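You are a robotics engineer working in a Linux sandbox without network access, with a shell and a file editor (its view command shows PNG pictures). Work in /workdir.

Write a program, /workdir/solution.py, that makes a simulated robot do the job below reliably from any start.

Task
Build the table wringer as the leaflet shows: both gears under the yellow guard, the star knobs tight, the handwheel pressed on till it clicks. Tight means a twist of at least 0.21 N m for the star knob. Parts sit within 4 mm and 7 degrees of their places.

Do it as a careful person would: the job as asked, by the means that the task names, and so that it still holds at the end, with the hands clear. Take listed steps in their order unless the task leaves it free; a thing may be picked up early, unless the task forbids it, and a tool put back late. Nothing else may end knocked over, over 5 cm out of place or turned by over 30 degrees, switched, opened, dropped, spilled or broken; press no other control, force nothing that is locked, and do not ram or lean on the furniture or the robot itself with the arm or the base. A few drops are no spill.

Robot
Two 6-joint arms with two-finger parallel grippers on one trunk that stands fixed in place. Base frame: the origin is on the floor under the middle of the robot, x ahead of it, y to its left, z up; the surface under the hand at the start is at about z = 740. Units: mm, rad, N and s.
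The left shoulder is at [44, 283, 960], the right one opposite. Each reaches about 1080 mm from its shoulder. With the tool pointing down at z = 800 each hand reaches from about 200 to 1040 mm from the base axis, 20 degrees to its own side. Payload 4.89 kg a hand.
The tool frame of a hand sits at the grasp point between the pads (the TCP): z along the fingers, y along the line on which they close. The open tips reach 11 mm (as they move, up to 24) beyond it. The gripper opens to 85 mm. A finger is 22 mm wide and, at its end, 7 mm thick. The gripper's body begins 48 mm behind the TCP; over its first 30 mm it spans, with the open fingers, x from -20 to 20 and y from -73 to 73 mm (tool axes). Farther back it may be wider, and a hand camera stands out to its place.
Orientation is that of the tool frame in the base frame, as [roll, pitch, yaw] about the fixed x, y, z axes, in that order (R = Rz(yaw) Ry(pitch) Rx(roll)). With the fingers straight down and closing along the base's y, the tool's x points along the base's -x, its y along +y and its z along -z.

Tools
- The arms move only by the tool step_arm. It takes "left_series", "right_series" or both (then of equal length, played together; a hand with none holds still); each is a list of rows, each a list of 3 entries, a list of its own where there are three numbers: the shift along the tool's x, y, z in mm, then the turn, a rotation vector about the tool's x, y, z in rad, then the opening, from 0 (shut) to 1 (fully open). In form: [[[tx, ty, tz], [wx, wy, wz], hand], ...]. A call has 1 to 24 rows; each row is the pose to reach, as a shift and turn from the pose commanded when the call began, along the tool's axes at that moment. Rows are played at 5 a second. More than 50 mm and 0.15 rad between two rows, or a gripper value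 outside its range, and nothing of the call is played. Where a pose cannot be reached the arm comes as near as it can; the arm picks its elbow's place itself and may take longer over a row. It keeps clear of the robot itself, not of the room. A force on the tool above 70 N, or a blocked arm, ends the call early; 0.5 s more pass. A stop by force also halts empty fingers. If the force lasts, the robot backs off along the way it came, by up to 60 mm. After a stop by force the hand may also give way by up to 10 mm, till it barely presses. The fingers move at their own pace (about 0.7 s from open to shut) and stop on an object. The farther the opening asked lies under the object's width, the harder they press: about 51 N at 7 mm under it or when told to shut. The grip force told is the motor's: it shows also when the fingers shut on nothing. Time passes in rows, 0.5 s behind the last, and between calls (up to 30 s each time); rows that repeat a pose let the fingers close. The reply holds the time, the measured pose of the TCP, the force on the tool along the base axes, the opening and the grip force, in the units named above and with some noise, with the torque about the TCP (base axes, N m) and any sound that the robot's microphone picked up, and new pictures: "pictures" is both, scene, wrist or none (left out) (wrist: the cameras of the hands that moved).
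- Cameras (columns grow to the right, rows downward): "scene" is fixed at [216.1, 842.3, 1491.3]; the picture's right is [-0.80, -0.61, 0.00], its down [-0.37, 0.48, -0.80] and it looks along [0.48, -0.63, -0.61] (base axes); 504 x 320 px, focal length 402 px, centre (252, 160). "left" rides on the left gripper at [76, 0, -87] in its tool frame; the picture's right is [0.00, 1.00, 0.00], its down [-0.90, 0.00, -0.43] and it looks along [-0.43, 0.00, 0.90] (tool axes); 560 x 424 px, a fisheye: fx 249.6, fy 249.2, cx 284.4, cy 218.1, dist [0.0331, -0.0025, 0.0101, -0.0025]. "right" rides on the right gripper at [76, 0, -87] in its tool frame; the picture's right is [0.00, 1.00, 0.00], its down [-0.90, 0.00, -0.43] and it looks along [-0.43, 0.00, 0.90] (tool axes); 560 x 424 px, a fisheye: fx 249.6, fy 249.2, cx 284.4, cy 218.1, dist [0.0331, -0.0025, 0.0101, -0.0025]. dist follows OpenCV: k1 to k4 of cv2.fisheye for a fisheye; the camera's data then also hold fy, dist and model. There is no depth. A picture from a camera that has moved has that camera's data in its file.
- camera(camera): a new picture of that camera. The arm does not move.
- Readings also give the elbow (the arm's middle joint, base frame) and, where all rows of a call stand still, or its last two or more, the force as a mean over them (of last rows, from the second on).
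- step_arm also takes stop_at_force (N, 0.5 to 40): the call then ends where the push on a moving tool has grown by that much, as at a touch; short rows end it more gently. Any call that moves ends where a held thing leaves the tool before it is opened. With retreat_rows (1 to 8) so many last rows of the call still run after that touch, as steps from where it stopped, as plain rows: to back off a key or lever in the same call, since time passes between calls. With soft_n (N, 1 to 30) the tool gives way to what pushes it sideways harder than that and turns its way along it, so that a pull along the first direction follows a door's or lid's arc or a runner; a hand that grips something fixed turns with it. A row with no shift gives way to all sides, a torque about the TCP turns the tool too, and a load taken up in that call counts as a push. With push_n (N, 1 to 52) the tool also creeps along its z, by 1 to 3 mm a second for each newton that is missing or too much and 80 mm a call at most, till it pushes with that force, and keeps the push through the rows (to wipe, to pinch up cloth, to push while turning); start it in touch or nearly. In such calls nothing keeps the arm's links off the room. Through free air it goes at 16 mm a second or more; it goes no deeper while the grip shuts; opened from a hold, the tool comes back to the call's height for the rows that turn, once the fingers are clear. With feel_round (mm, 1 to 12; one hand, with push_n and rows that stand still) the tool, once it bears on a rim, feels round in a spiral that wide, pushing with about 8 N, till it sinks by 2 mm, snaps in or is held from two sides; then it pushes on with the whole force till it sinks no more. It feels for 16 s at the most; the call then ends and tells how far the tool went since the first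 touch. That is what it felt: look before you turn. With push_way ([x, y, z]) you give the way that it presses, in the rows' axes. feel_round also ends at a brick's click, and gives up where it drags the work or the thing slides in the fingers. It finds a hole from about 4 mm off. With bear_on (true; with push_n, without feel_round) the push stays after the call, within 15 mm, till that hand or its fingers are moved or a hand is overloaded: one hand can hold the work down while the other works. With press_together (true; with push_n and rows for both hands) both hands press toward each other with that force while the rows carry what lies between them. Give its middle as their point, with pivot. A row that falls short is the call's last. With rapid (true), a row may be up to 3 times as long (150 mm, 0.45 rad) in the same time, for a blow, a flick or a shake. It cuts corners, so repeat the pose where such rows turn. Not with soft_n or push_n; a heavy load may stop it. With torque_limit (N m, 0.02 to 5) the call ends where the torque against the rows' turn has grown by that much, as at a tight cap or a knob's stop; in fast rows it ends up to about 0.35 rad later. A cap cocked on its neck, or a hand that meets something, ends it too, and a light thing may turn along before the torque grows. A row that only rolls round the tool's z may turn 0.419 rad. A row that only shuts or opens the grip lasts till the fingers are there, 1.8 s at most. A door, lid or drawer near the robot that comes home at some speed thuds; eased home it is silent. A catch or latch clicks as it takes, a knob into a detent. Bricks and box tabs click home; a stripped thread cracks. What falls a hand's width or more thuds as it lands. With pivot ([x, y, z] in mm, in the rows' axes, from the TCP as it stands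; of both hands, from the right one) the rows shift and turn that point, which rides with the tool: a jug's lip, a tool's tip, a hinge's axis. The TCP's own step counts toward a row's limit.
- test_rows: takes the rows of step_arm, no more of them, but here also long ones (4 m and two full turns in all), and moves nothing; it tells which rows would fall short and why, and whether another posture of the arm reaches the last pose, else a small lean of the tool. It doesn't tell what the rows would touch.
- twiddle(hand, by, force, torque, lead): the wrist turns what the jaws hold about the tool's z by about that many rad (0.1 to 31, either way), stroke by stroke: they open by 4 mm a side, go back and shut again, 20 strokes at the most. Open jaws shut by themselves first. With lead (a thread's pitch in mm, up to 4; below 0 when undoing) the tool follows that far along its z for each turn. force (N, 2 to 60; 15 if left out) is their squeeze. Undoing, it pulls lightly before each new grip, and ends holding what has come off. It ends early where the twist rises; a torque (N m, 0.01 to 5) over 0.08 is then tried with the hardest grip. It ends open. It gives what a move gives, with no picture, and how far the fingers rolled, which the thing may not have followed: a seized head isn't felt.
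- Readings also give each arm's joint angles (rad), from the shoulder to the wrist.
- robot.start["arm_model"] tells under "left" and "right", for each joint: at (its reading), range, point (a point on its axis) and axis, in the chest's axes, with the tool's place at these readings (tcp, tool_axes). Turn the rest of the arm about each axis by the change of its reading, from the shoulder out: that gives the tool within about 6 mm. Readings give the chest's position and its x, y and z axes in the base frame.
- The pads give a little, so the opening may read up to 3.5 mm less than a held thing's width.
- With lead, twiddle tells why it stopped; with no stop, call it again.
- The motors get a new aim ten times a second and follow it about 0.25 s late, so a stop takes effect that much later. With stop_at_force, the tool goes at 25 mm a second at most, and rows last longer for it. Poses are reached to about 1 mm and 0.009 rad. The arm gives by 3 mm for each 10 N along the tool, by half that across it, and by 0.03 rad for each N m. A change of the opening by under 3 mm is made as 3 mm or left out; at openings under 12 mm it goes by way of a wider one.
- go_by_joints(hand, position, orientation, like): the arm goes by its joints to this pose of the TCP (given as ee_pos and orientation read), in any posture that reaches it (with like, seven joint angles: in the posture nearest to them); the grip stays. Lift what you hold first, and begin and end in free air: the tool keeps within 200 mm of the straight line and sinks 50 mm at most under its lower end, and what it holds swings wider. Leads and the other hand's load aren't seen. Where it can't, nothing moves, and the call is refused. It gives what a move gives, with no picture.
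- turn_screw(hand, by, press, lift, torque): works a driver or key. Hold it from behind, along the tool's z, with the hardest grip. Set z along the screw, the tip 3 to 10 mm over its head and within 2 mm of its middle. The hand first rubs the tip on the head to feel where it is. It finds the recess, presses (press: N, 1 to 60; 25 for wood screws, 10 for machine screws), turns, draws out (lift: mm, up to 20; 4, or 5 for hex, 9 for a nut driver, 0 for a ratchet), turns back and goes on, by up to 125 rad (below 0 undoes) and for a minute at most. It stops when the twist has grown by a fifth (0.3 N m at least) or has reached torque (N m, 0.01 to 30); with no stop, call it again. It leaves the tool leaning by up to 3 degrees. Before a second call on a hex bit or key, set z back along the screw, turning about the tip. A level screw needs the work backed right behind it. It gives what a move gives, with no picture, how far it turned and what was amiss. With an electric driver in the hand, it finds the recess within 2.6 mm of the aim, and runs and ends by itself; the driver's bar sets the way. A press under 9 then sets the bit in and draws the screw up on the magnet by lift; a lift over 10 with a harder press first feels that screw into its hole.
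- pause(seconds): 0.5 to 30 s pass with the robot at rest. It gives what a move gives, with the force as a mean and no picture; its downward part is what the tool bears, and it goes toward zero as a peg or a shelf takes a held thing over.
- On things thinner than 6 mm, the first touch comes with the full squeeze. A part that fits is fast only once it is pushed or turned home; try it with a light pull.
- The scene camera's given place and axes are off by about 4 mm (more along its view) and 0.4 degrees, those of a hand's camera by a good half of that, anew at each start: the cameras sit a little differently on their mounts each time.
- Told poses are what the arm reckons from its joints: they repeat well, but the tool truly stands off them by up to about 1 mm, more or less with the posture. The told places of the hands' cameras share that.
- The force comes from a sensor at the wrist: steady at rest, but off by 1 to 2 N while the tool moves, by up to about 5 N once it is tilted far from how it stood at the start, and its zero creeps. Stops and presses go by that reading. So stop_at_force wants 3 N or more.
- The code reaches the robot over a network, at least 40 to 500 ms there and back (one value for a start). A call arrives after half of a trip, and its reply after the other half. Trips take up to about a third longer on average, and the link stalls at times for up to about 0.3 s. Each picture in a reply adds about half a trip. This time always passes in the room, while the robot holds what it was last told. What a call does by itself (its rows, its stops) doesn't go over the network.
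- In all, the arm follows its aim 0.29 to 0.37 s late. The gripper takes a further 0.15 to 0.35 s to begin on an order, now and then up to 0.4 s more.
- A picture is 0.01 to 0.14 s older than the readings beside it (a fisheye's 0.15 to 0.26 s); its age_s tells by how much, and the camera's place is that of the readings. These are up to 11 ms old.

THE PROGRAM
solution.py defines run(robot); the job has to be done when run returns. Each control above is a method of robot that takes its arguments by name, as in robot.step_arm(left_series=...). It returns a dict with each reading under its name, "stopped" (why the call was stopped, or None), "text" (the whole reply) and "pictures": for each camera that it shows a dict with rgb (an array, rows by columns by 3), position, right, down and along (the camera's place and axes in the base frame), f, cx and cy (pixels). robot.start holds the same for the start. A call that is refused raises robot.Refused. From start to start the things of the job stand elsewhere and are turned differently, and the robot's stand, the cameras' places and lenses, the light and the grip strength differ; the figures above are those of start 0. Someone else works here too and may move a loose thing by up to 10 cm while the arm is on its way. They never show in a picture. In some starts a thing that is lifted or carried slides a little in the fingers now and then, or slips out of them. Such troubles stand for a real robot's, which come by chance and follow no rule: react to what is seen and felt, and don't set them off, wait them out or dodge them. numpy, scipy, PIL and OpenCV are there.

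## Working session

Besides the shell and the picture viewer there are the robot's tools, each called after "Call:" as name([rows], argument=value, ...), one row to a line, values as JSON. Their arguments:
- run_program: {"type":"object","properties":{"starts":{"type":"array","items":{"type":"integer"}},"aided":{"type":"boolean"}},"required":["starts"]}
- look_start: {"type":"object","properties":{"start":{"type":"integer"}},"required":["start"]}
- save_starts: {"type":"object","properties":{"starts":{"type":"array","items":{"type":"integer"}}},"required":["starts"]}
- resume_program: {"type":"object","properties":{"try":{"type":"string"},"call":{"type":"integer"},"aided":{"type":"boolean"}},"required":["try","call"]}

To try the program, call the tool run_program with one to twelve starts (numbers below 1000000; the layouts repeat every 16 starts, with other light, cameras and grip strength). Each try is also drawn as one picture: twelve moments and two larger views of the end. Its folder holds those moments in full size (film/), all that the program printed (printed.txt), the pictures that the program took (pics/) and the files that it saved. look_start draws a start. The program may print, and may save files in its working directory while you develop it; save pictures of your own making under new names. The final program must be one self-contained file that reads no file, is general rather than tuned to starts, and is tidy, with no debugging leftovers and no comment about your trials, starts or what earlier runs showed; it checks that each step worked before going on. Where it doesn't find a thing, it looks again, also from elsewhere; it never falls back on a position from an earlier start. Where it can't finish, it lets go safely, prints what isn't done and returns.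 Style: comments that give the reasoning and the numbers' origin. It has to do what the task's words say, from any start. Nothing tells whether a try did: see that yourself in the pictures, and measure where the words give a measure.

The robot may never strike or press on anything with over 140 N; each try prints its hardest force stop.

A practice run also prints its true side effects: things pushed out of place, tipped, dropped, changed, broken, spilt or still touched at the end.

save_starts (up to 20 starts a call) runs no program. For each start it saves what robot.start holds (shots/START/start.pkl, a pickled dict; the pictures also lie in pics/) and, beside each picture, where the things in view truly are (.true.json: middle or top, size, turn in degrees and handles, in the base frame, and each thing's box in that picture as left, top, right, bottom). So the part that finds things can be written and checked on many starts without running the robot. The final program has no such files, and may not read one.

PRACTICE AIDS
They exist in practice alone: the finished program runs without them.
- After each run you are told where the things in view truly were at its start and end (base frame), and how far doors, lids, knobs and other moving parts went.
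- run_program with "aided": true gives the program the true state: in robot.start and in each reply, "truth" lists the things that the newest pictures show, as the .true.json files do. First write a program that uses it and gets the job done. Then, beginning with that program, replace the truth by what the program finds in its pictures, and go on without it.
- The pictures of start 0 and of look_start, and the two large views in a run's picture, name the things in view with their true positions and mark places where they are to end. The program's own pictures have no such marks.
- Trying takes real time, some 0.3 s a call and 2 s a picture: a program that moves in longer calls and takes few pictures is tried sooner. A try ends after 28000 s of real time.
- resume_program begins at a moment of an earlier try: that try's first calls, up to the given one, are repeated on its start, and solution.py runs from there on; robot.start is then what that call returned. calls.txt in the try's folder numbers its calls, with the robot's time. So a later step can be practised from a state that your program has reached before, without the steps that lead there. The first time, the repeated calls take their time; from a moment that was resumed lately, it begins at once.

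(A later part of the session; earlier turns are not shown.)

```bash
cd /workdir/dev; cat src/75_bench.py src/80_handling.py
```

```text
# ---------------------------------------------------------------- knowing what stands where

# Share of a part's edges that the pictures show.  On the right part it is 0.5 to 0.95,
# on clutter up to 0.45, on the bare table under 0.15.
SURE, LIKELY, PRESENT, ABSENT = 0.55, 0.45, 0.3, 0.18
# Places (x, y to the arm's own side) from which the cameras see the whole table: first and second try.
LOOKOUTS = ([(830, 480), (790, 170)], [(640, 560), (660, 300), (850, 320), (680, 40)])
# Large parts of a telling colour first: what they take up is left out when the others are sought.
SEARCH_ORDER = (BLUE, CREAM, BOARD, WHEEL, BAR, GUARD, SPRING, BRONZE, BLACK, KNOB, PAN)


class Bench(Room):
    """Looks for the parts and keeps their poses up to date."""

    def __init__(self, robot):
        super().__init__(robot)
        self.frame = self.rest = None  # the wringer's frame and the rollers' rest

    def loose(self, kind=None):
        return [thing for thing in self.things if isinstance(thing, Part) and thing.seat is None
                and thing is not self.frame and kind in (None, thing.kind)]

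    def besides(self, part):
        return [thing for thing in self.things if thing is not part]

    def place_frame(self, pose):
        self.frame.pose = pose
        for thing in self.things:
            if isinstance(thing, Part) and thing.seat is not None:
                thing.pose = pose @ thing.seat

    def views_from(self, arm, poses):
        """Pictures from those of the tool poses that the empty hand can get to."""
        self.park(self.other(arm))
        arm.asked = FULL_OPENING  # open fingers leave the middle of the picture free
        views = []
        for pose in poses:
            if arm.strain(pose) < np.inf and self.route(arm, pose) is not None:
                self.travel(arm, pose)
                views.append(arm.look())
        return views

    def overview(self, places):
        return [view for arm in self.arms for view in self.views_from(
            arm, [shift(x, -arm.sense * y, TABLE + 290) @ DOWN for x, y in places])]

    def look_closer(self, point, count=2, line=0 * X):
        """Pictures of a point from nearby and from different sides; if may be, along a line."""
        sight = unit([-0.26, 0, 0.97])  # in the tool frame: near the picture's middle, clear of the fingers
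        options = []
        for arm, far, lean, side in itertools.product(
                self.arms, (200, 250, 300, 360), (-15, 0, 20, 40), (-90, -60, -30, 0, 30, 60, 90)):
            pose = (shift(point) @ turn(side * DEG * Z) @ turn(-lean * DEG * Y) @ DOWN
                    @ shift(-CAMERA_AT - far * sight))
            eye, cost = carry(pose, CAMERA_AT), arm.strain(pose) + far / 100 + abs(side) / 200
            # Parts not yet found may stand anywhere; but for the frame none is over 100 mm high.
            if (cost < np.inf and pose[2, 3] > TABLE + 135
                    and self.gaps(arm, arm.joints(pose)[None], FULL_OPENING, alone=True)[0] > ROOMY):
                hidden = any(thing.shape.hides(carry(inv(thing.pose), point[None]),
                                               carry(inv(thing.pose), eye))[0] for thing in self.things)
                options.append((cost + 3 * hidden - 5 * abs(unit(eye - point) @ line), arm, pose, eye))
        views = []
        for _, arm, pose, eye in sorted(options, key=lambda option: option[0]):
            if len(views) < count and all(unit(eye - point) @ unit(view.eye - point) < np.cos(32 * DEG)
                                          for view in views):
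                views += self.views_from(arm, [pose])
        return views

    def find(self, kind, views):
        """The pose of one more part of a kind.  Further pictures that it takes are added to `views`."""
        inspected, lookouts = [], [LOOKOUTS[1]]
        for _ in range(8):
            fits = [best_fit(kind, guesses, views, self.things)
                    for guesses in patches(kind, views, self.things)]
            doubtful = []
            for pose, found in sorted(fits, key=lambda result: -result[1]):
                middle = carry(pose, kind.shape.middle)
                seen_close = any(norm(middle - point) < 40 for point in inspected)
                if found >= (LIKELY if seen_close and not doubtful else SURE):
                    return self.facing(pose) if kind is GUARD else pose
                if found >= PRESENT and not seen_close:
                    doubtful.append(middle)
            if doubtful:
                inspected.append(doubtful[0])
                views += self.look_closer(doubtful[0])
            elif lookouts:
                views += self.overview(lookouts.pop())
            else:
                break
        raise Trouble(f"no {kind.name} was found")

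    def facing(self, pose):
        """The guard's pose or that turned half round: the grey table shows through its open side."""
        foot, vote = pose[:3, 3], 0
        for view in self.look_closer(foot + 15 * Z, line=pose[:3, 0]):
            saturation = sample(view.tones, view.pixels(foot[None]))[0, 1]  # 0.9 on a wall, 0.3 inside
            vote += unit(view.eye - foot) @ pose[:3, 0] * (0.65 - saturation)
        return pose if vote >= 0 else pose @ turn(np.pi * Z)

    def calibrate(self, arm):
        """Finds how the camera sits on the hand, from pictures of the frame with the hand turned."""
        side, (x, y, _) = -arm.sense, self.frame.middle
        place = shift(min(x - 50, 810), y + side * 140, TABLE + 225)
        views = self.views_from(arm, [
            place @ turn(-lean * DEG * Y) @ turn(-side * tilt * DEG * X) @ DOWN @ turn(side * roll * DEG * Z)
            for lean, tilt, roll in [(15, 0, -150), (15, 0, -70), (15, 0, 0), (15, 0, 80), (35, 0, 0), (10, 30, 60)]])
        pose, found = fit(FRAME.shape, self.frame.pose, views, FLAT, (8, 6, 4, 3))
        if len(views) >= 3:
            pose, found = fit(FRAME.shape, pose, views, FLAT, (6, 4, 3, 2, 2, 1.5, 1.5), mount=True)
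        if found < PRESENT:
            arm.mount = np.eye(4)
            raise Trouble("the frame is not where it was seen")
        self.frame.pose = pose
        return views

    def survey(self):
        """Finds the frame, all parts and, under them, their stands."""
        self.things = []
        views = self.overview(LOOKOUTS[0])
        self.frame = Part(FRAME, self.find(FRAME, views))
        self.things.append(self.frame)
        for arm in self.right, self.left:
            views += self.calibrate(arm)
        for kind in SEARCH_ORDER:
            for _ in range(kind.count):
                self.things.append(Part(kind, self.find(kind, views)))
            if kind is CREAM:
                self.rest = stand(ROLLER_REST, self.things[-2:])
                self.things.append(self.rest)
            elif kind in (BOARD, WHEEL):
                self.things.append(stand(BOARD_REST if kind is BOARD else WHEEL_REST, self.loose(kind)))
        places = np.vstack([thing.balls[:, :2] for thing in self.things])
        self.area = places.min(0), np.minimum(places.max(0), [1060, np.inf])  # the leaflet stands behind

    def seek(self, part, views):
        """Finds a part again that fell or was moved: it may lie anyhow and on anything."""
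        kind, known = part.kind, [thing for thing in self.things if not thing.hints]
        hinted = [carry(hint, kind.shape.middle) for hint in part.hints]
        inspected, best = [], (None, 0)

        def sightings(count):
            if kind is PAN:  # it has no colour of its own, but neither does it roll away
                return hinted + [poses[0][:3, 3] for poses in patches(kind, views, known)]
            return [lump.mean(0) for lump in lumps(kind, views, known, hinted)[:count]]

        def places():
            for hint, place in zip(part.hints, hinted):
                if best_fit(kind, [hint], views, known)[1] >= SURE:
                    yield place
            yield from sightings(2) + hinted
            views.extend(self.overview(LOOKOUTS[1]))
            yield from sightings(6)

        for place in places():
            if any(norm(place - point) < 40 for point in inspected):
                continue
            inspected.append(place)
            close = self.look_closer(place, 3)
            views += close
            near = [thing for thing in known if norm(thing.middle - place) < 400]
            guesses = [hint for hint, point in zip(part.hints, hinted) if norm(point - place) < 60]
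            guesses += first_guesses(kind, place, close, near) if close else []
            if guesses and len(close) > 1:
                best = max(best, free_fit(kind, guesses, close, near), key=lambda result: result[1])
            if best[1] >= SURE:
                break
        if best[1] < LIKELY:
            raise Trouble(f"the {kind.name} was not found again")
        part.pose, part.hints = best[0], []

    def recheck(self):
        """Looks over the table again, and seeks whatever may no longer be where it was."""
        views = self.overview(LOOKOUTS[0])
        pose, found = best_fit(FRAME, [self.frame.pose], views, self.besides(self.frame))
        if found < PRESENT:
            self.things.remove(self.frame)
            try:
                pose = self.find(FRAME, views)
            finally:
                self.things.append(self.frame)
        self.place_frame(pose)
        lost = [part for part in self.loose() if part.hints]
        for part in self.loose():
            if not part.hints and best_fit(part.kind, [part.pose], views, self.besides(part))[1] < LIKELY:
                part.hints = [part.pose]
                lost.insert(0, part)  # it is probably only hidden, and could be taken for another
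        for part in lost:
            try:
                self.seek(part, views)
            except Trouble as trouble:  # the next steps may not need it yet
                print("Trouble:", trouble)

    def sight_frame(self, views):
        """Measures the frame anew.  Seen from where the hand works, the arm's own errors drop out."""
        last = on_table(*self.frame.pose[:2, 3], yaw_of(self.frame.pose))

        def measure(offset):
            return fit(FRAME.shape, last @ shift(offset), views, [2, 2, 0.3, 0.001, 0.001, 0.01],
                       (6, 5, 3, 2, 1.5), self.besides(self.frame))

        pose, found = measure(0 * X)
        if found < SURE:  # it may have been pushed farther than the fit looks
            pose, found = max([(pose, found)] + [measure(far * way) for far in (-16, -7, 7, 16) for way in (X, Y)],
                              key=lambda result: result[1])
        if found < PRESENT:
            raise Trouble("the frame is not where it was")
        self.place_frame(pose)

    def sight_load(self, arm, view):
        """Measures how the part sits between the pads; it may have slid down them.

        One camera cannot tell distance well, so other ways of moving are all but ruled out.
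        """
        part, closing = arm.load, arm.pose[:3, 1]
        pads, level = shift(carry(arm.pose, 12 * Z)), unit(np.cross(closing, Z + 1e-3))
        pads[:3, :3] = np.c_[level, closing, np.cross(level, closing)]
        merit, swing = judge(part.kind, [view], self.besides(part)), min(0.04, 4 / part.shape.size.max())
        still = fit(part.shape, part.pose, [view], [1, 0.3, 1, 0.003, 0.02, 0.005], (5, 3, 2, 1.5), axes=pads)
        slid = max((fit(part.shape, pads @ shift(z * Z) @ turn(i * swing * Y) @ inv(pads) @ part.pose, [view],
                        [1, 0.3, 2, 0.003, swing / 2, 0.005], (5, 3, 2, 1.5), axes=pads)
                    for z in (-12, -8, -4, 0, 4) for i in (-1, 0, 1)), key=merit)
        part.pose, found = slid if merit(slid) > merit(still) + 0.15 else still
        arm.in_hand = inv(arm.pose) @ part.pose
        if found < ABSENT:
            raise Trouble(f"the {part.kind.name} does not sit in the hand as it should")


def stand(shape, parts):
    """The stand on which parts were laid out: midway under them, and turned like them."""
    x, y, _ = np.mean([part.pose[:3, 3] for part in parts], 0)
    return Thing(shape, on_table(x, y, yaw_of(parts[0].pose)))


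# ---------------------------------------------------------------- taking and leaving parts

class Hands(Bench):
    """Takes parts up and puts them down."""

    def take(self, move):
        """Grips a part and lifts it."""
        arm, part = move.arm, move.part
        part.hints = [part.pose]  # till it is safely put down again
        self.park(self.other(arm))
        self.grasp(move, [arm], [3, 3, 0.3, 0.001, 0.001, 0.05])
        part.taken_from = part.pose
        if not arm.line(shift(self.lift(part) * Z) @ arm.pose):
            raise Trouble(f"the {part.kind.name} did not come up with the hand")

    def hand_over(self, move):
        """Passes a part from hand to hand, which can also turn it over."""
        self.take(move)
        self.travel(move.arm, move.goal @ inv(move.arm.in_hand))
        self.grasp(move.onward, self.arms, [2, 2, 2, 0.03, 0.03, 0.03])
        self.let_go(move.arm)
        self.park(move.arm)

    def grasp(self, move, looking, doubt):
        """Grips a part after a last look at it."""
        arm, part, grip = move.arm, move.part, move.grip
        self.tried[arm, grip] += 0.5
        arm.asked = min(FULL_OPENING, grip.opening)
        self.travel(arm, arm.behind(part.pose @ move.tool))
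        pose, found = fit(part.shape, part.pose, [arm.look() for arm in looking], doubt,
                          (8, 6, 4, 3, 2, 1.5), self.besides(part))
        if found < PRESENT or norm(pose[:3, 3] - part.pose[:3, 3]) > 8:
            raise Trouble(f"the {part.kind.name} is not where it was")
        part.pose, tool = pose, pose @ move.tool
        arm.line(tool @ shift(-25 * Z))
        arm.line(tool, stop_at_force=10)
        if norm(arm.pose[:3, 3] - tool[:3, 3]) > 4:
            arm.line(arm.behind(tool))
            raise Trouble(f"the fingers met something at the {part.kind.name}")
        arm.grip(grip.width - 8)  # that far under the width they press with their whole force
        if not arm.holds() or abs(arm.opening - grip.width) > 5:
            arm.grip(grip.opening)
            arm.line(arm.behind(tool))
            raise Trouble(f"the fingers missed the {part.kind.name}")
        # The pads centre and align the part; only the tool's error along them stays.
        error = twist(inv(tool) @ arm.pose) * [1, 0, 1, 0, 1, 0]
        arm.load, arm.in_hand = part, inv(tool @ untwist(error)) @ pose @ turn(grip.skew * Z)

    def let_go(self, arm):
        arm.load = None
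        arm.grip(arm.opening + PLAY + 1)
        arm.line(arm.behind(arm.pose))

    def set_down(self, arm, goal):
        """Puts what an arm holds on the table or on a stand."""
        part = arm.load
        self.travel(arm, shift(LIFT * Z) @ goal @ inv(arm.in_hand))
        self.sight_load(arm, arm.look())
        self.lower(arm, goal)
        if abs(part.pose[2, 3] - goal[2, 3]) > 6:
            arm.line(shift(LIFT * Z) @ arm.pose)
            raise Trouble(f"the {part.kind.name} met something as it was put down")
        self.let_go(arm)
        part.pose, part.hints = shift(*(part.pose - goal)[:2, 3], 0) @ goal, []

    def shuffle(self, move):
        """Moves a part on the table.  One that was turned over may have toppled, so it is looked at."""
        turned_over = move.part.pose[2, :3] @ move.goal[2, :3] < 0.98
        self.take(move)
        self.set_down(move.arm, move.goal)
        if turned_over:
            move.part.hints = [move.part.pose]
            self.seek(move.part, [])

    def lower(self, arm, goal):
        tool = goal @ inv(arm.in_hand)
        arm.line(shift(12 * Z) @ tool)
        arm.line(shift(-4 * Z) @ tool, 5, stop_at_force=5)

    def preparations(self, parts, goals, prices, way):
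        """Moves (or None) after which some grip may take a part to a goal; the most direct first."""
        stands = parts[0].kind.stands
        if stands:
            yield min(filter(None, (self.stopover(part, stands[0], goals, prices, way) for part in parts)),
                      key=lambda move: move.cost, default=None)
        for part in parts:
            if part.shape.size.max() > 80:  # large enough for two hands
                yield self.meeting(part, goals, prices, way)
            if stands and part.pose[2, :3] @ stands[0][2, :3] < 0.95:  # a grip turns it by a quarter at most
                spots, spot_prices = self.free_spots(part, stands[0])
                for lie in stands[1:]:
                    yield self.stopover(part, lie, spots[::7], spot_prices[::7], UP, fitting=False)
        for part in parts:
            for thing in sorted(self.loose(), key=lambda thing: thing.gaps(part.balls).min()):
                if thing.gaps(part.balls).min() < 40 and not thing.kind.rest:  # the part itself comes first
                    yield self.move_aside(thing, [other.widened(60) for other in self.besides(thing)
                                                  if other.gaps(thing.balls).min() < 40])

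    def fetch(self, kind, goals, prices, way):
        """Takes a loose part in a grip that suits one of the goals, by way of the table if need be."""
        parts = [part for part in self.loose(kind) if not part.hints] or self.loose(kind)
        for _ in range(5):
            move = self.choose(parts, goals, prices, way)
            if move:
                self.take(move)
                return move
            move = next(filter(None, self.preparations(parts, goals, prices, way)), None)
            if not move:
                break
            if move.onward:
                self.hand_over(move)
                return move.onward
            self.shuffle(move)
        for part in parts:  # perhaps it does not lie as it seemed to
            part.hints = [part.pose]
        raise Trouble(f"no grip brings a {kind.name} to its place")

    def put_away(self, arm):
        """Sets down a held part: where it was taken from or laid out, else where there is room."""
        part = arm.load
        spots, prices = self.free_spots(part, part.kind.lies[0])
        _, goal = self.access(arm, part, Grip(inv(arm.in_hand), arm.opening),
                              np.vstack([[part.taken_from, part.laid_out], spots]), np.r_[0, 1, 2 + prices], UP)
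        over = None if goal is None else shift(LIFT * Z) @ goal @ inv(arm.in_hand)
        if over is not None and self.route(arm, over) is not None:
            self.travel(arm, over)
            self.lower(arm, goal)
        else:  # down onto whatever is under it
            arm.line(shift((TABLE - 4 - part.shape.underside(part.pose)) * Z) @ arm.pose, 10, stop_at_force=5)

    def free_hands(self):
        """Puts away whatever is still held, and gets both arms out of the way."""
        for arm in sorted(self.arms, key=lambda arm: arm.load is None):
            part = arm.load
            if part and arm.holds():
                self.put_away(arm)
                part.hints.insert(0, part.pose)
            elif part:  # it fell from about here
                part.hints.insert(0, shift((TABLE - part.shape.underside(part.pose)) * Z) @ part.pose)
            if part:
                self.let_go(arm)
                part.pose = part.hints[0]
            self.park(arm)
```

```bash
cd /workdir/dev; sed -n 1,300p src/85_build.py
```

```text
# ---------------------------------------------------------------- the job

# A part that is lowered into the frame: its seat there, from how high over that it comes, from
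# how far in front it comes to that height, and how far it may slide down its slot by itself.
Step = collections.namedtuple("Step", "kind seat rise door drops", defaults=(0, (0,)))
STEPS = ([Step(BRONZE, shift(s * POST_X, 0, SILL), 148, drops=(0, 3, 20, 35, 50, 66)) for s in BOTH]
         + [Step(PAN, shift(0, 0, BASE_TOP), 90, 120),  # in over the legs, between the posts
            Step(CREAM, shift(0, 0, 65), 135), Step(BLUE, shift(0, 0, 101), 100)]
         + [Step(BLACK, shift(s * POST_X, 0, 109), 75, drops=(0, 3, 5)) for s in BOTH]
         + [Step(SPRING, shift(s * POST_X, 0, 129), 55) for s in BOTH]
         + [Step(GUARD, shift(-141, 0, 38), 105),
            Step(BAR, shift(0, 0, POST_TOP), 40, 70)])  # from in front, since it hides the studs
KNOB_STEPS = [Step(KNOB, shift(s * POST_X, -s * STUD_Y, 162), 30) for s in BOTH]
PAN_PLAY = 13.0  # from an end of the seated pan to the post
WHEEL_SEAT = shift(149.5, 0, 65)  # against its catch; the click takes it 1.5 mm farther
WHEEL_SEATS = np.array([WHEEL_SEAT @ turn(angle * DEG * X) for angle in range(0, 360, 10)])

STROKE = 120 * DEG  # of the hand round a stud
PITCH, THREAD = 1.0, 5.5  # the knob goes down 1 mm a turn, and so far in all
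TWIST = 0.36  # N m; 0.21 is asked for, and the wrist's reading is good to about 0.05
OVER_KNOBS, OVER_PINS = 205.0, 110.0  # heights at which the far and the near board are carried


def pinches(end, far):
    """Poses, in a board's frame, of a hand whose shut fingertips press on one end; and prices.

    A hand that grips a board has no room beside the rollers.  Leaning outward, these pass the
    posts.  They reach farther leaning back toward the robot, and farther still swung round
    toward it, but then only the near corner of the tips touches.
    """
    poses, prices = [], []
    turns = [(0, 0), (7, 0), (12, 0), (17, 0)] + [(0, 10), (7, 10), (0, 20), (7, 20)] * far
    for out, (back, swing) in itertools.product(np.array([62, 56, 50, 42, 35]) * DEG, np.array(turns) * DEG):
        along = np.array([-end * np.sin(out), 0, -np.cos(out)])
        pose = shift(-along * tip_reach(0) - 7 * np.array([-end * np.cos(out), 0, np.sin(out)]))
        pose[:3, :3] = np.c_[-Y, np.cross(along, -Y), along]
        lean = about(-11 * Y * (swing > 0), turn(-end * swing * Z) @ turn(back * X))
        poses.append(shift(end * 96.5, 8 if far else -8, 4.5) @ lean @ pose)
        prices.append(abs(out - 50 * DEG) + 2 * back + swing + 0.5 * (swing > 0))
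    return np.array(poses), np.array(prices)


def poke(point, end):
    """Poses of a hand whose shut fingertips press along the frame's x on a point at one end."""
    tip = shift(-10, 0, -tip_reach(0))  # leaning, it is their upper edge that touches
    return np.array([shift(point) @ turn((1 - end) * np.pi / 2 * Z) @ turn(roll * DEG * X)
                     @ turn((180 + 58) * DEG * Y) @ tip for roll in (0, -20, 20, -40, 40)])


def square(frame):
    """A frame's pose, or that turned half round: with +x to the robot's right and +y away from it."""
    return frame if frame[1, 0] < 0 else frame @ turn(np.pi * Z)


class Builder(Hands):
    """The steps of the leaflet."""

    # ---- the frame

    def awkwardness(self, frames):
        """For poses of the frame, how hard the steps at the edge of the arms' reach would be."""
        bare, total = Thing(FRAME.shape, np.eye(4)), 0
        needs = [(step.kind, step.seat @ step.kind.copies, step.rise)
                 for step in STEPS + KNOB_STEPS if step.kind in (PAN, BLUE, GUARD, BAR, KNOB)]
        for kind, seats, rise in needs + [(WHEEL, WHEEL_SEATS, 0)]:
            lying, least = np.vstack([part.pose @ kind.copies for part in self.loose(kind)]), 9
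            for grip, arm in itertools.product(kind.holds, self.arms):
                tools = seats @ grip.pose
                tools = tools[bare.gaps(carry_balls(tools, hand_balls(round(grip.opening)))).min(1) > 1]
                if grip.fits and len(tools):
                    taking = min(3, effort(arm, lying[None] @ grip.pose).min())  # 3 for a stopover
                    leaving = effort(arm, frames[None, :, None] @ shift(rise * Z) @ tools).min(1)
                    least = np.minimum(least, grip.cost + taking + leaving)
            total = total + least
        seat = inv(self.frame.pose) @ square(self.frame.pose) @ shift(0, LEG_Y, LEG_TOP)
        way = seat @ way_through((OVER_KNOBS - LEG_TOP) * Z)
        built = [bare] + [Thing(step.kind.shape, step.seat) for step in STEPS + KNOB_STEPS]
        for arm in self.arms:  # the far board, with 10 mm to spare
            holds, prices = pinches(arm.sense, True)
            prices += [nearness(np.array([thing.gaps(carry_balls(way @ hold, hand_balls(0))) for thing in built]))
                       for hold in holds]
            tools = frames[None, :, None] @ way[-1] @ shift(10 * Y) @ holds
            total += (effort(arm, tools) + prices).min(1, initial=9)
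        return total

    def station(self, stuck):
        """Where the frame is best built up, and the loose parts, none of the stuck, in the way of that."""
        now = self.frame.pose
        straight = yaw_of(now) - yaw_of(square(now)) - np.pi / 2
        poses = np.array([now] + [on_table(x, y, yaw) for x in np.arange(760, 960, 10)
                                  for y in np.arange(-150, 200, 25) for yaw in (straight, yaw_of(now))])
        costs = self.awkwardness(poses) + norm(poses[:, :3, 3] - now[:3, 3]) / 300
        costs[1:] += 1  # for the trouble of moving it at all
        others, best = self.besides(self.frame), (np.inf, now, [])
        gaps_now = np.array([self.frame.gaps(thing.balls).min() for thing in others])
        movable = np.array([thing in self.loose() and not thing.kind.rest and thing not in stuck for thing in others])
        at_rollers = carry_balls(np.array([roller.pose @ CREAM.holds[0].pose for roller in self.loose(CREAM) + self.loose(BLUE)]),
                                 hand_balls(round(CREAM.holds[0].opening)))  # room for the hand that takes them
        for i in np.argsort(costs):
            if costs[i] >= best[0]:
                break
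            swept = [Thing(FRAME.shape, pose) for pose in between(now, poses[i], 30)]
            gaps = np.array([min(frame.gaps(thing.balls).min() for frame in swept) for thing in others])
            met = gaps < np.minimum(gaps_now - 1, np.where(movable, 15, 5))
            cost = costs[i] + met.sum() + min(3, nearness(swept[-1].gaps(at_rollers)))
            if np.all(movable[met]) and cost < best[0]:
                best = cost, poses[i] if i else now, list(itertools.compress(others, met))
        return best[1:]

    def post_grip(self, arm, frames):
        """The tool's best pose, in the frame, for holding the post on an arm's side while it moves."""
        upright, options = inv(self.frame.pose) @ square(self.frame.pose), []
        # By the near cheek of the post's slot; leaning so far, the palm stays in front of it.
        for grip in grips(X, (arm.sense * POST_X, -15, 110), POST_WIDTH, 0, (40, 50, 60)):
            tool = upright @ grip.pose
            tools = np.vstack([frames @ tool, frames[[0, -1]] @ tool @ shift(-60 * Z)])
            if effort(arm, tools) < np.inf:
                gaps = self.gaps(arm, arm.joints(tools), POST_WIDTH + 20, [self.frame], alone=True)
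                options.append((grip.cost + effort(arm, tools) + nearness(gaps), tool))
        cost, tool = min(options, key=lambda option: option[0], default=(np.inf, None))
        if cost == np.inf:
            raise Trouble("the hands cannot get at the frame's posts")
        return tool

    def make_way(self):
        """Chooses a place for the frame and moves the parts that lie in its way there."""
        stuck = []
        goal, in_the_way = self.station(stuck)
        while in_the_way:
            part = max(in_the_way, key=lambda part: norm(part.shape.size))  # room is scarce
            swept = [Thing(FRAME.shape, pose) for pose in between(self.frame.pose, goal, 30)]
            move = self.move_aside(part, swept)
            if move:
                self.shuffle(move)
                in_the_way.remove(part)
            else:
                stuck.append(part)
                goal, in_the_way = self.station(stuck)
        return goal

    def drag_frame(self, goal):
        """Slides the bare frame by its two posts."""
        frames = np.vstack([[self.frame.pose], between(self.frame.pose, goal, 30)])
        holds, wide = [self.post_grip(arm, frames) for arm in self.arms], POST_WIDTH + 20
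        for arm in self.arms:
            if norm(arm.pose[:3, 3] - self.frame.middle) > 250:
                self.park(arm)
        for arm, hold in zip(self.arms, holds):
            arm.asked = wide
            self.travel(arm, self.frame.pose @ hold @ shift(-60 * Z))
        self.sight_frame([arm.look() for arm in self.arms])
        start = on_table(*self.frame.pose[:2, 3], yaw_of(self.frame.pose))
        try:
            if not self.both([between(arm.pose, start @ hold, count=4) for arm, hold in zip(self.arms, holds)],
                             wide, stop_at_force=12):
                raise Trouble("the fingers met something at the frame's posts")
            self.both([[arm.pose] for arm in self.arms], 0)
            if not all(arm.holds() for arm in self.arms):
                raise Trouble("the fingers missed the frame's posts")
            lead = shift(4 * unit(goal[:3, 3] - start[:3, 3]))  # arms and pads give that much
            self.both([between(start, lead @ goal, 10, 0.03) @ hold for hold in holds], 0)
            reached = np.mean([arm.pose @ inv(hold) for arm, hold in zip(self.arms, holds)], 0)
            self.place_frame(on_table(*reached[:2, 3], yaw_of(reached)))
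        finally:
            self.both([[arm.pose] for arm in self.arms], wide)
            self.both([between(arm.pose, arm.pose @ shift(-60 * Z), count=3) for arm in self.arms], wide)
        self.sight_frame([arm.look() for arm in self.arms])

    def bring_frame(self):
        """Brings the frame to where all its seats are within reach."""
        goal = self.make_way()
        for leeway in 6, 6, 15:
            if norm(self.frame.pose[:2, 3] - goal[:2, 3]) < leeway:
                return
            self.drag_frame(goal)
        raise Trouble("the frame does not slide along")

    # ---- parts that go in from above

    def bring_over(self, arm, place, offset):
        """Carries a part to an offset from its place in the frame, and measures both there."""
        self.travel(arm, shift(offset) @ self.frame.pose @ place @ inv(arm.in_hand))
        view = arm.look()
        self.sight_load(arm, view)
        self.sight_frame([view])

    def slide_in(self, arm, place, offset, slack):
        """Moves a part from an offset straight to its place; says whether it got within the slack."""
        goal, way = self.frame.pose @ place, -offset / norm(offset)
        tool = goal @ inv(arm.in_hand)

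        def to_go():
            return (goal[:3, 3] - arm.load.pose[:3, 3]) @ way

        arm.line(shift(offset) @ tool)
        arm.line(shift(offset + 6 * way) @ tool)  # after a short move the tool stands truest
        arm.line(shift(1.5 * way) @ tool, 10, stop_at_force=10)
        for _ in range(4):  # it bears on a rim or rubs: feel for the way in, then go on straight
            before = to_go()
            if before < slack:
                break
            arm.push(way, 10, 2, feel_round=4)
            if to_go() > before - 1.5:
                break
            if to_go() > slack:
                arm.line(shift((to_go() + 1.5) * way) @ arm.pose, 10, stop_at_force=10)
        if to_go() < slack and norm(np.cross(goal[:3, 3] - arm.load.pose[:3, 3], way)) < 5:
            return True
        arm.line(shift(-way * (norm(offset) - to_go())) @ arm.pose, 10)
        return False

    def gauge_pan(self, arm, place):
        """The pan's ends mirror too much to be seen well, so a touch on a post tells where they are."""
        over, along = self.frame.pose @ place, self.frame.pose[:3, 0]
        tool = over @ inv(arm.in_hand)
        arm.line(tool)
        arm.line(shift(5 * along) @ tool)
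        if arm.line(shift(21 * along) @ tool, 0.8, stop_at_force=3):
            arm.line(tool)
            raise Trouble("the drip pan did not meet the post")
        error = PAN_PLAY - (arm.pose - tool)[:3, 3] @ along
        arm.in_hand = inv(tool) @ shift(error * along) @ over

    def enter(self, arm, place, offset, door=0 * Z, slack=2.5):
        """Brings a held part to its place in the frame, measuring anew whenever it does not go in."""
        for _ in range(3):
            self.bring_over(arm, place, offset + door)
            if arm.load.kind is PAN:
                self.gauge_pan(arm, shift(offset) @ place)
            if self.slide_in(arm, place, offset, slack):
                return
            arm.line(shift(door) @ arm.pose)
        raise Trouble(f"the {arm.load.kind.name} does not go in")

    def sits(self, part, views):
        """Whether pictures show a part where it should be, rather than jammed higher up or gone."""
        fits = [fit(part.shape, shift(up * Z) @ part.pose, views, [1.5, 1.5, 2, 0.02, 0.02, 0.02],
                    (5, 3, 2, 1.5), self.besides(part)) for up in (0, 7, 14)]
        pose, found = fits[0]
        return (found > max(ABSENT, fits[1][1] - 0.1, fits[2][1] - 0.1)
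                and norm(carry(pose, part.shape.middle) - part.middle) < 4)

    def check_seat(self, part, seat, views):
        """Sees that a part which was let go sits on its seat, and counts it as built in."""
        part.pose = self.frame.pose @ seat
        if not self.sits(part, views):
            views = self.look_closer(part.middle + part.shape.size * Z / 2)
            self.sight_frame(views)
            part.pose = self.frame.pose @ seat
            if not self.sits(part, views):
                part.hints = [part.pose]
                raise Trouble(f"the {part.kind.name} does not sit on its seat")
        part.seat, part.hints = seat, []

    def fell_into_place(self, kind, seats):
        """Whether a part that slipped has landed on one of some seats; if so it counts as built in."""
        for part, seat in itertools.product(self.loose(kind), seats):
            off = twist(inv(self.frame.pose @ seat) @ part.pose)
            if norm(off[:3]) < 3 and norm(off[3:] * (1 - kind.spins)) < 5 * DEG:
                part.seat = seat
                return True
        return False

    def insert(self, step):
        if self.fell_into_place(step.kind, step.seat @ step.kind.copies):
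            return
        drops = np.repeat(step.drops, len(step.kind.copies))
        goals = np.array([shift(drop * Z) @ self.frame.pose @ step.seat @ copy
                          for drop in step.drops for copy in step.kind.copies])
        door = -step.door * square(self.frame.pose)[:3, 1]
        ways = np.repeat(way_through(step.rise * Z, step.rise * Z + door)[:, None], len(goals), 1)
        ways[..., 2, 3] = np.maximum(0, ways[..., 2, 3] - drops)
        move = self.fetch(step.kind, goals, drops / 40, ways)
        place = inv(self.frame.pose) @ move.goal
        drop = carry(place - step.seat, step.kind.shape.middle)[2]
        seat = shift(-drop * Z) @ place
        move.part.hints.append(self.frame.pose @ seat)
        self.enter(move.arm, place, (step.rise - drop) * Z, door)
        self.let_go(move.arm)
        self.check_seat(move.part, seat, [move.arm.look()])

    # ---- the star knobs

    def fit_knob(self, step):
        """Sets a knob on its stud and screws it down; a further try goes on with the screwing."""
        seat = self.frame.pose @ step.seat
        knob = next((thing for thing in self.things if getattr(thing, "kind", None) is KNOB
                     and thing.seat is not None and norm(thing.pose[:3, 3] - seat[:3, 3]) < 10), None)
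        strokes = [about(seat[:3, 3], turn(-angle * Z)) for angle in np.linspace(0, STROKE, 5)]
        way = np.vstack([way_through(step.rise * Z), strokes])
        if knob:
            move = self.choose([knob], seat @ KNOB.copies, 0, way)
            if not move:
                raise Trouble("no hand gets at the star knob")
            arm, tool = move.arm, shift(3 * Z) @ move.goal @ move.tool
            arm.asked = move.grip.opening
            self.travel(arm, arm.behind(tool))
            arm.line(tool, stop_at_force=10)
```

```bash
cd /workdir/dev; sed -n 300,600p src/85_build.py
```

```text
            arm.line(tool, stop_at_force=10)
        else:
            move = self.fetch(KNOB, seat @ KNOB.copies, 0, way)
            arm, knob = move.arm, move.part
            place = inv(self.frame.pose) @ move.goal
            self.enter(arm, shift(THREAD * Z) @ place, (step.rise - THREAD) * Z)
            arm.push(-Z, 6)  # so that the thread takes
            arm.load, knob.seat, knob.hints = None, place, []
        try:
            self.tighten(arm, knob.pose[:3, 3])
        finally:
            self.let_go(arm)
            self.place_frame(self.frame.pose)

    def tighten(self, arm, axis):
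        """Screws a knob down by strokes round its stud; unlike the wrist's roll, they allow a leaning hand."""
        first = aim = arm.pose
        turned, running = 0.0, []

        def tool(angle):
            sunk = min(THREAD, turned * PITCH / (2 * np.pi))
            return shift(-sunk * Z) @ about(axis, turn(-angle * Z)) @ first

        def torque():
            return arm.moment[2] + np.cross((arm.pose[:3, 3] - axis) / 1000, arm.force)[2]

        def stroke(opening, angles):
            """Gripping, the hand is held off its aim; so the rows count from that, unless it was stopped."""
            nonlocal aim
            arm.asked, poses = opening, [tool(angle) for angle in angles]
            aim = poses[-1] if arm.play(poses, origin=aim, rapid=True) else arm.pose

        def swing_back():
            angle = yaw_of(first @ inv(aim))
            stroke(KNOB_WIDTH + 10, np.linspace(angle, 0, 7))

        for _ in range(32):  # 18 strokes bring it down
            stroke(KNOB_WIDTH - 2, [*np.linspace(0, STROKE, 7), STROKE])  # so light a grip slips before harm is done
            turned += STROKE
            running.append(torque())
            swing_back()
            if running[-1] > np.median(running) + 0.13 or len(running) > 21:
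                stroke(KNOB_WIDTH + 10, [0] * 3)
                zero = torque()
                stroke(0, [0])
                for angle in np.arange(1, 17) * 0.025:
                    stroke(0, [angle] * 3)
                    if torque() - zero >= TWIST:
                        return
                swing_back()
        raise Trouble("the star knob does not get tight")

    # ---- the feed boards

    def pinch_for(self, arm, spots, seat, far):
        """For poses of a board, the best way for an arm to pinch it there and at its seat, and the cost."""
        def cost(pose, hold, height):
            tools = np.vstack([way_through(height * Z), way_through(20 * (arm.sense * pose[:3, 0] + Z))]) @ pose @ hold
            if effort(arm, tools) == np.inf:
                return np.inf
            return effort(arm, tools) + nearness(self.gaps(arm, arm.joints(tools), 0, self.loose(BOARD), alone=True))

        holds, prices = pinches(arm.sense, far)
        prices += [cost(seat, hold, (OVER_KNOBS if far else OVER_PINS) - LEG_TOP) for hold in holds]
        costs = np.array([[price + cost(spot, hold, 60) if price < np.inf else price
                           for hold, price in zip(holds, prices)] for spot in spots])
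        return holds[costs.argmin(1)], costs.min(1)

    def lay_on_rest(self, seat, far):
        """Brings a board to the rollers' rest, now empty, where both hands get at its ends."""
        rest = square(self.rest.pose)
        for board in self.loose(BOARD):  # an earlier try may have left one there
            x, y, z = carry(inv(rest), board.pose[:3, 3])
            if (abs(x) < 30 and abs(y) < 45 and abs(z - 13.5) < 3 and board.pose[2, 2] > 0.998
                    and all(self.pinch_for(arm, [square(board.pose)], seat, far)[1] < np.inf for arm in self.arms)):
                return board
        # A board lies firmly on two neighbouring ribs of each rail; these pairs are 32.5 mm apart.
        spots = np.array([rest @ shift(0, (a + b) / 2, 13.5) @ turn(np.arctan2(b - a, 138) * Z) @ shift(along * X)
                          for a, b in itertools.product((-32.5, 0, 32.5), repeat=2) for along in (-22, 0, 22)])
        prices = (norm(spots[:, :3, 3] - rest[:3, 3]) / 100
                  + sum(self.pinch_for(arm, spots, seat, far)[1] for arm in self.arms))
        move = self.fetch(BOARD, (spots[:, None] @ BOARD.copies).reshape(-1, 4, 4), np.repeat(prices, 2), UP)
        self.set_down(move.arm, move.goal)
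        return move.part

    def fit_board(self, far):
        seat = square(self.frame.pose) @ shift(0, LEG_Y if far else -LEG_Y, LEG_TOP)
        if self.fell_into_place(BOARD, inv(self.frame.pose) @ seat @ BOARD.copies):
            return
        board = self.lay_on_rest(seat, far)
        board.pose = square(board.pose)
        board.hints = [board.pose, seat]
        holds = [self.pinch_for(arm, [board.pose], seat, far)[0][0] for arm in self.arms]
        seat, height = inv(self.frame.pose) @ seat, OVER_KNOBS if far else OVER_PINS
        for arm, hold in sorted(zip(self.arms, holds), key=lambda pair: pair[0].pose[2, 3]):
            arm.asked = 0
            self.travel(arm, board.pose @ shift(arm.sense * 20, 0, 20) @ hold)
        board.pose, found = fit(board.shape, board.pose, [arm.look() for arm in self.arms],
                                [3, 3, 1, 0.002, 0.002, 0.03], (8, 6, 4, 3, 2, 1.5), self.besides(board))
        if found < LIKELY:
            raise Trouble("the feed board is not where it was put")
        pair = Pair(self, board, holds)
        try:
            pair.close()
            pair.carry(self.frame.pose @ seat @ shift(0, 2 if far else -2, 32), height)
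            pair.thread(seat)
        except Trouble:
            pair.put_back(height)
            raise
        finally:
            pair.open()
        self.check_seat(board, seat, [arm.look() for arm in self.arms])
        for arm in self.arms:
            self.park(arm)

    # ---- the handwheel

    def hang_wheel(self):
        """Slides the wheel onto its shaft; turned by 50 degrees or so, the hand clears the post."""
        out = self.frame.pose[:3, 0]
        if self.fell_into_place(WHEEL, WHEEL_SEATS):
            return
        move = self.fetch(WHEEL, self.frame.pose @ WHEEL_SEATS, 0, way_through(45 * out))
        place = inv(self.frame.pose) @ move.goal
        move.part.hints.append(move.goal)
        for arm in self.arms:
            arm.clicks = 0
        self.enter(move.arm, place, 28 * out, 17 * out, slack=4)
        self.let_go(move.arm)
        self.check_seat(move.part, place, [move.arm.look()])

    def touch(self, arm, point, end):
        """Brings an arm's shut fingertips, along the frame's x, against a point at one end of it."""
        out = end * self.frame.pose[:3, 0]
        tools = shift(12 * out) @ self.frame.pose @ poke(point, end)
        _, tool = self.access(arm, None, Grip(np.eye(4)), tools, 0, way_through(30 * out))
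        if tool is None:
            raise Trouble("the hands cannot get at both ends of the frame")
        arm.asked = 0
        self.travel(arm, shift(30 * out) @ tool)
        arm.line(tool)
        if arm.line(shift(-18 * out) @ tool, 4, stop_at_force=5):
            arm.line(shift(30 * out) @ tool)
            raise Trouble("the fingertips did not meet the wringer")

    def press_wheel(self):
        """One hand backs the frame, which would slide at about 40 N; the other presses on the hub."""
        out = self.frame.pose[:3, 0]
        backing, pressing = self.arms if out[1] < 0 else self.arms[::-1]
        if any(arm.clicks for arm in self.arms):
            return
        self.park(backing)
        self.touch(pressing, carry(WHEEL_SEAT, 6.7 * X), 1)
        try:
            self.touch(backing, (-157.5, 0, 32), -1)
            for force in (16, 23, 30, 37, 44, 51):
                pressing.push(-out, force)
                if pressing.clicks:
                    return
            raise Trouble("the handwheel does not click")
        finally:
            for arm, end in (pressing, 1), (backing, -1):
                arm.line(shift(40 * end * out) @ arm.pose)

    # ---- all of it

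    def attempt(self, job):
        """Does one step.  After a mishap it frees the hands, looks over the table and tries again."""
        self.tried.clear()
        for number in range(6):
            try:
                if number:
                    self.free_hands()
                    if self.area:
                        self.recheck()
                job()
                return True
            except Exception as trouble:  # a refused call too; whatever it was, the hands are freed next
                print("Trouble:", trouble)
        return False

    def jobs(self):
        return ([("finding the parts", self.survey), ("placing the frame", self.bring_frame)]
                + [(step.kind.name, functools.partial(self.insert, step)) for step in STEPS]
                + [(step.kind.name, functools.partial(self.fit_knob, step)) for step in KNOB_STEPS]
                + [("far feed board", functools.partial(self.fit_board, True)),
                   ("near feed board", functools.partial(self.fit_board, False)),
                   ("handwheel", self.hang_wheel), ("pressing the handwheel on", self.press_wheel)])


class Pair:
    """Both hands, with a board between their shut fingertips."""

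    def __init__(self, bench, board, holds):
        self.bench, self.arms, self.board = bench, bench.arms, board
        self.start, self.holds = board.pose, holds
        self.in_hands = [inv(hold) for hold in holds]
        self.holes = [arm.sense * LEG_X * X for arm in self.arms]

    def points(self):
        """Where the board's two holes are, each by the reckoning of the arm next to it."""
        return np.array([carry(arm.pose @ in_hand, hole)
                         for arm, in_hand, hole in zip(self.arms, self.in_hands, self.holes)])

    def pressing(self):
        left, right = self.points()
        return norm(right - left) > 2 * LEG_X - 10 and all(
            arm.sense * arm.force @ unit(right - left) > 3 for arm in self.arms)

    def press(self, ways):
        self.bench.both(ways, 0, press_together=True, push_n=18)

    def close(self):
        self.bench.both([between(arm.pose, self.start @ shift(arm.sense * 6 * X) @ hold, count=3)
                         for arm, hold in zip(self.arms, self.holds)], 0)
        for _ in range(2):  # a call closes the hands by some 7 mm each
            self.press([[arm.pose] * 2 for arm in self.arms])
        if not self.pressing():
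            raise Trouble("the hands did not meet the feed board")
        excess = norm(np.subtract(*self.points())) - 2 * LEG_X  # of the fingertips' model over the truth
        self.in_hands = [in_hand @ shift(-arm.sense * excess / 2 * X) for arm, in_hand in zip(self.arms, self.in_hands)]

    def move(self, targets, step=12.0):
        """Takes the two holes to two points, with the hands moving as one body."""
        now = self.points()
        start = shift(now.mean(0))
        end = shift(targets.mean(0)) @ turn(np.cross(unit(now[1] - now[0]), unit(targets[1] - targets[0])))
        count = len(between(start, end, step, 0.04))
        way = np.array([start @ untwist(twist(inv(start) @ end) * share)  # eased, or one hand runs ahead
                        for share in np.sin(np.arange(1, count + 1) / count * np.pi / 2) ** 2])
        self.press([np.vstack([way, [end]]) @ inv(start) @ arm.pose for arm in self.arms])
        self.board.pose = self.arms[0].pose @ self.in_hands[0]
        if not self.pressing():
            raise Trouble("the feed board fell from between the hands")

    def carry(self, goal, height):
        """Up to a height over the table, across, and down to a pose."""
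        targets = carry(goal, np.array(self.holes))
        for points in self.points(), targets:
            self.move(np.c_[points[:, :2], [TABLE + height] * 2])
            self.sight()
        self.move(targets)

    def sight(self):
        """Measures, for each hand, how the board lies before it; gives the pictures."""
        views, others = [arm.look() for arm in self.arms], self.bench.besides(self.board)
        for i, (arm, view) in enumerate(zip(self.arms, views)):
            guess = arm.pose @ self.in_hands[i]
            pose, found = fit(self.board.shape, guess, [view], [1.5, 1.5, 1.5, 0.05, 0.02, 0.02],
                              (6, 4, 3, 2, 1.5), others, axes=guess @ shift(arm.sense * 90, 0, 4))
            if found >= PRESENT:
                self.in_hands[i], self.board.pose = inv(arm.pose) @ pose, pose
        return views

    def thread(self, seat):
        """Lowers the board over the pins of its two legs."""
        for nudge in (0, 0), (0, 1.5), (0, -1.5), (1.5, 0), (-1.5, 0):
            pins = []
            for view, hole in zip(self.sight(), self.holes):
                self.bench.sight_frame([view])
                pins.append(carry(self.bench.frame.pose @ seat, hole + [*nudge, 0]))
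            pins = np.array(pins)
            self.move(pins + 16 * Z)
            self.move(pins + 14 * Z)  # the pins stand 11 mm high
            before = [arm.force[2] for arm in self.arms]
            self.move(pins + 7 * Z, 3)
            if all(arm.force[2] - zero < 4 for arm, zero in zip(self.arms, before)):
                self.move(pins - Z, 3)
                return
            self.move(pins + 32 * Z)
        raise Trouble("the feed board does not go over its pins")

    def put_back(self, height):
        if self.pressing():
            self.carry(self.start, height)
        self.board.pose = self.start

    def open(self):
        left, right = self.points()
        self.bench.both([between(arm.pose, shift(18 * (arm.sense * unit(right - left) + Z)) @ arm.pose, count=3)
                         for arm in self.arms], 0)


def run(robot):
    builder = Builder(robot)
    jobs = builder.jobs()
    while jobs and builder.attempt(jobs[0][1]):
        print("Done:", jobs.pop(0)[0])
    builder.attempt(builder.free_hands)
    if jobs:
        print("Not done:", ", ".join(name for name, _ in jobs))
```

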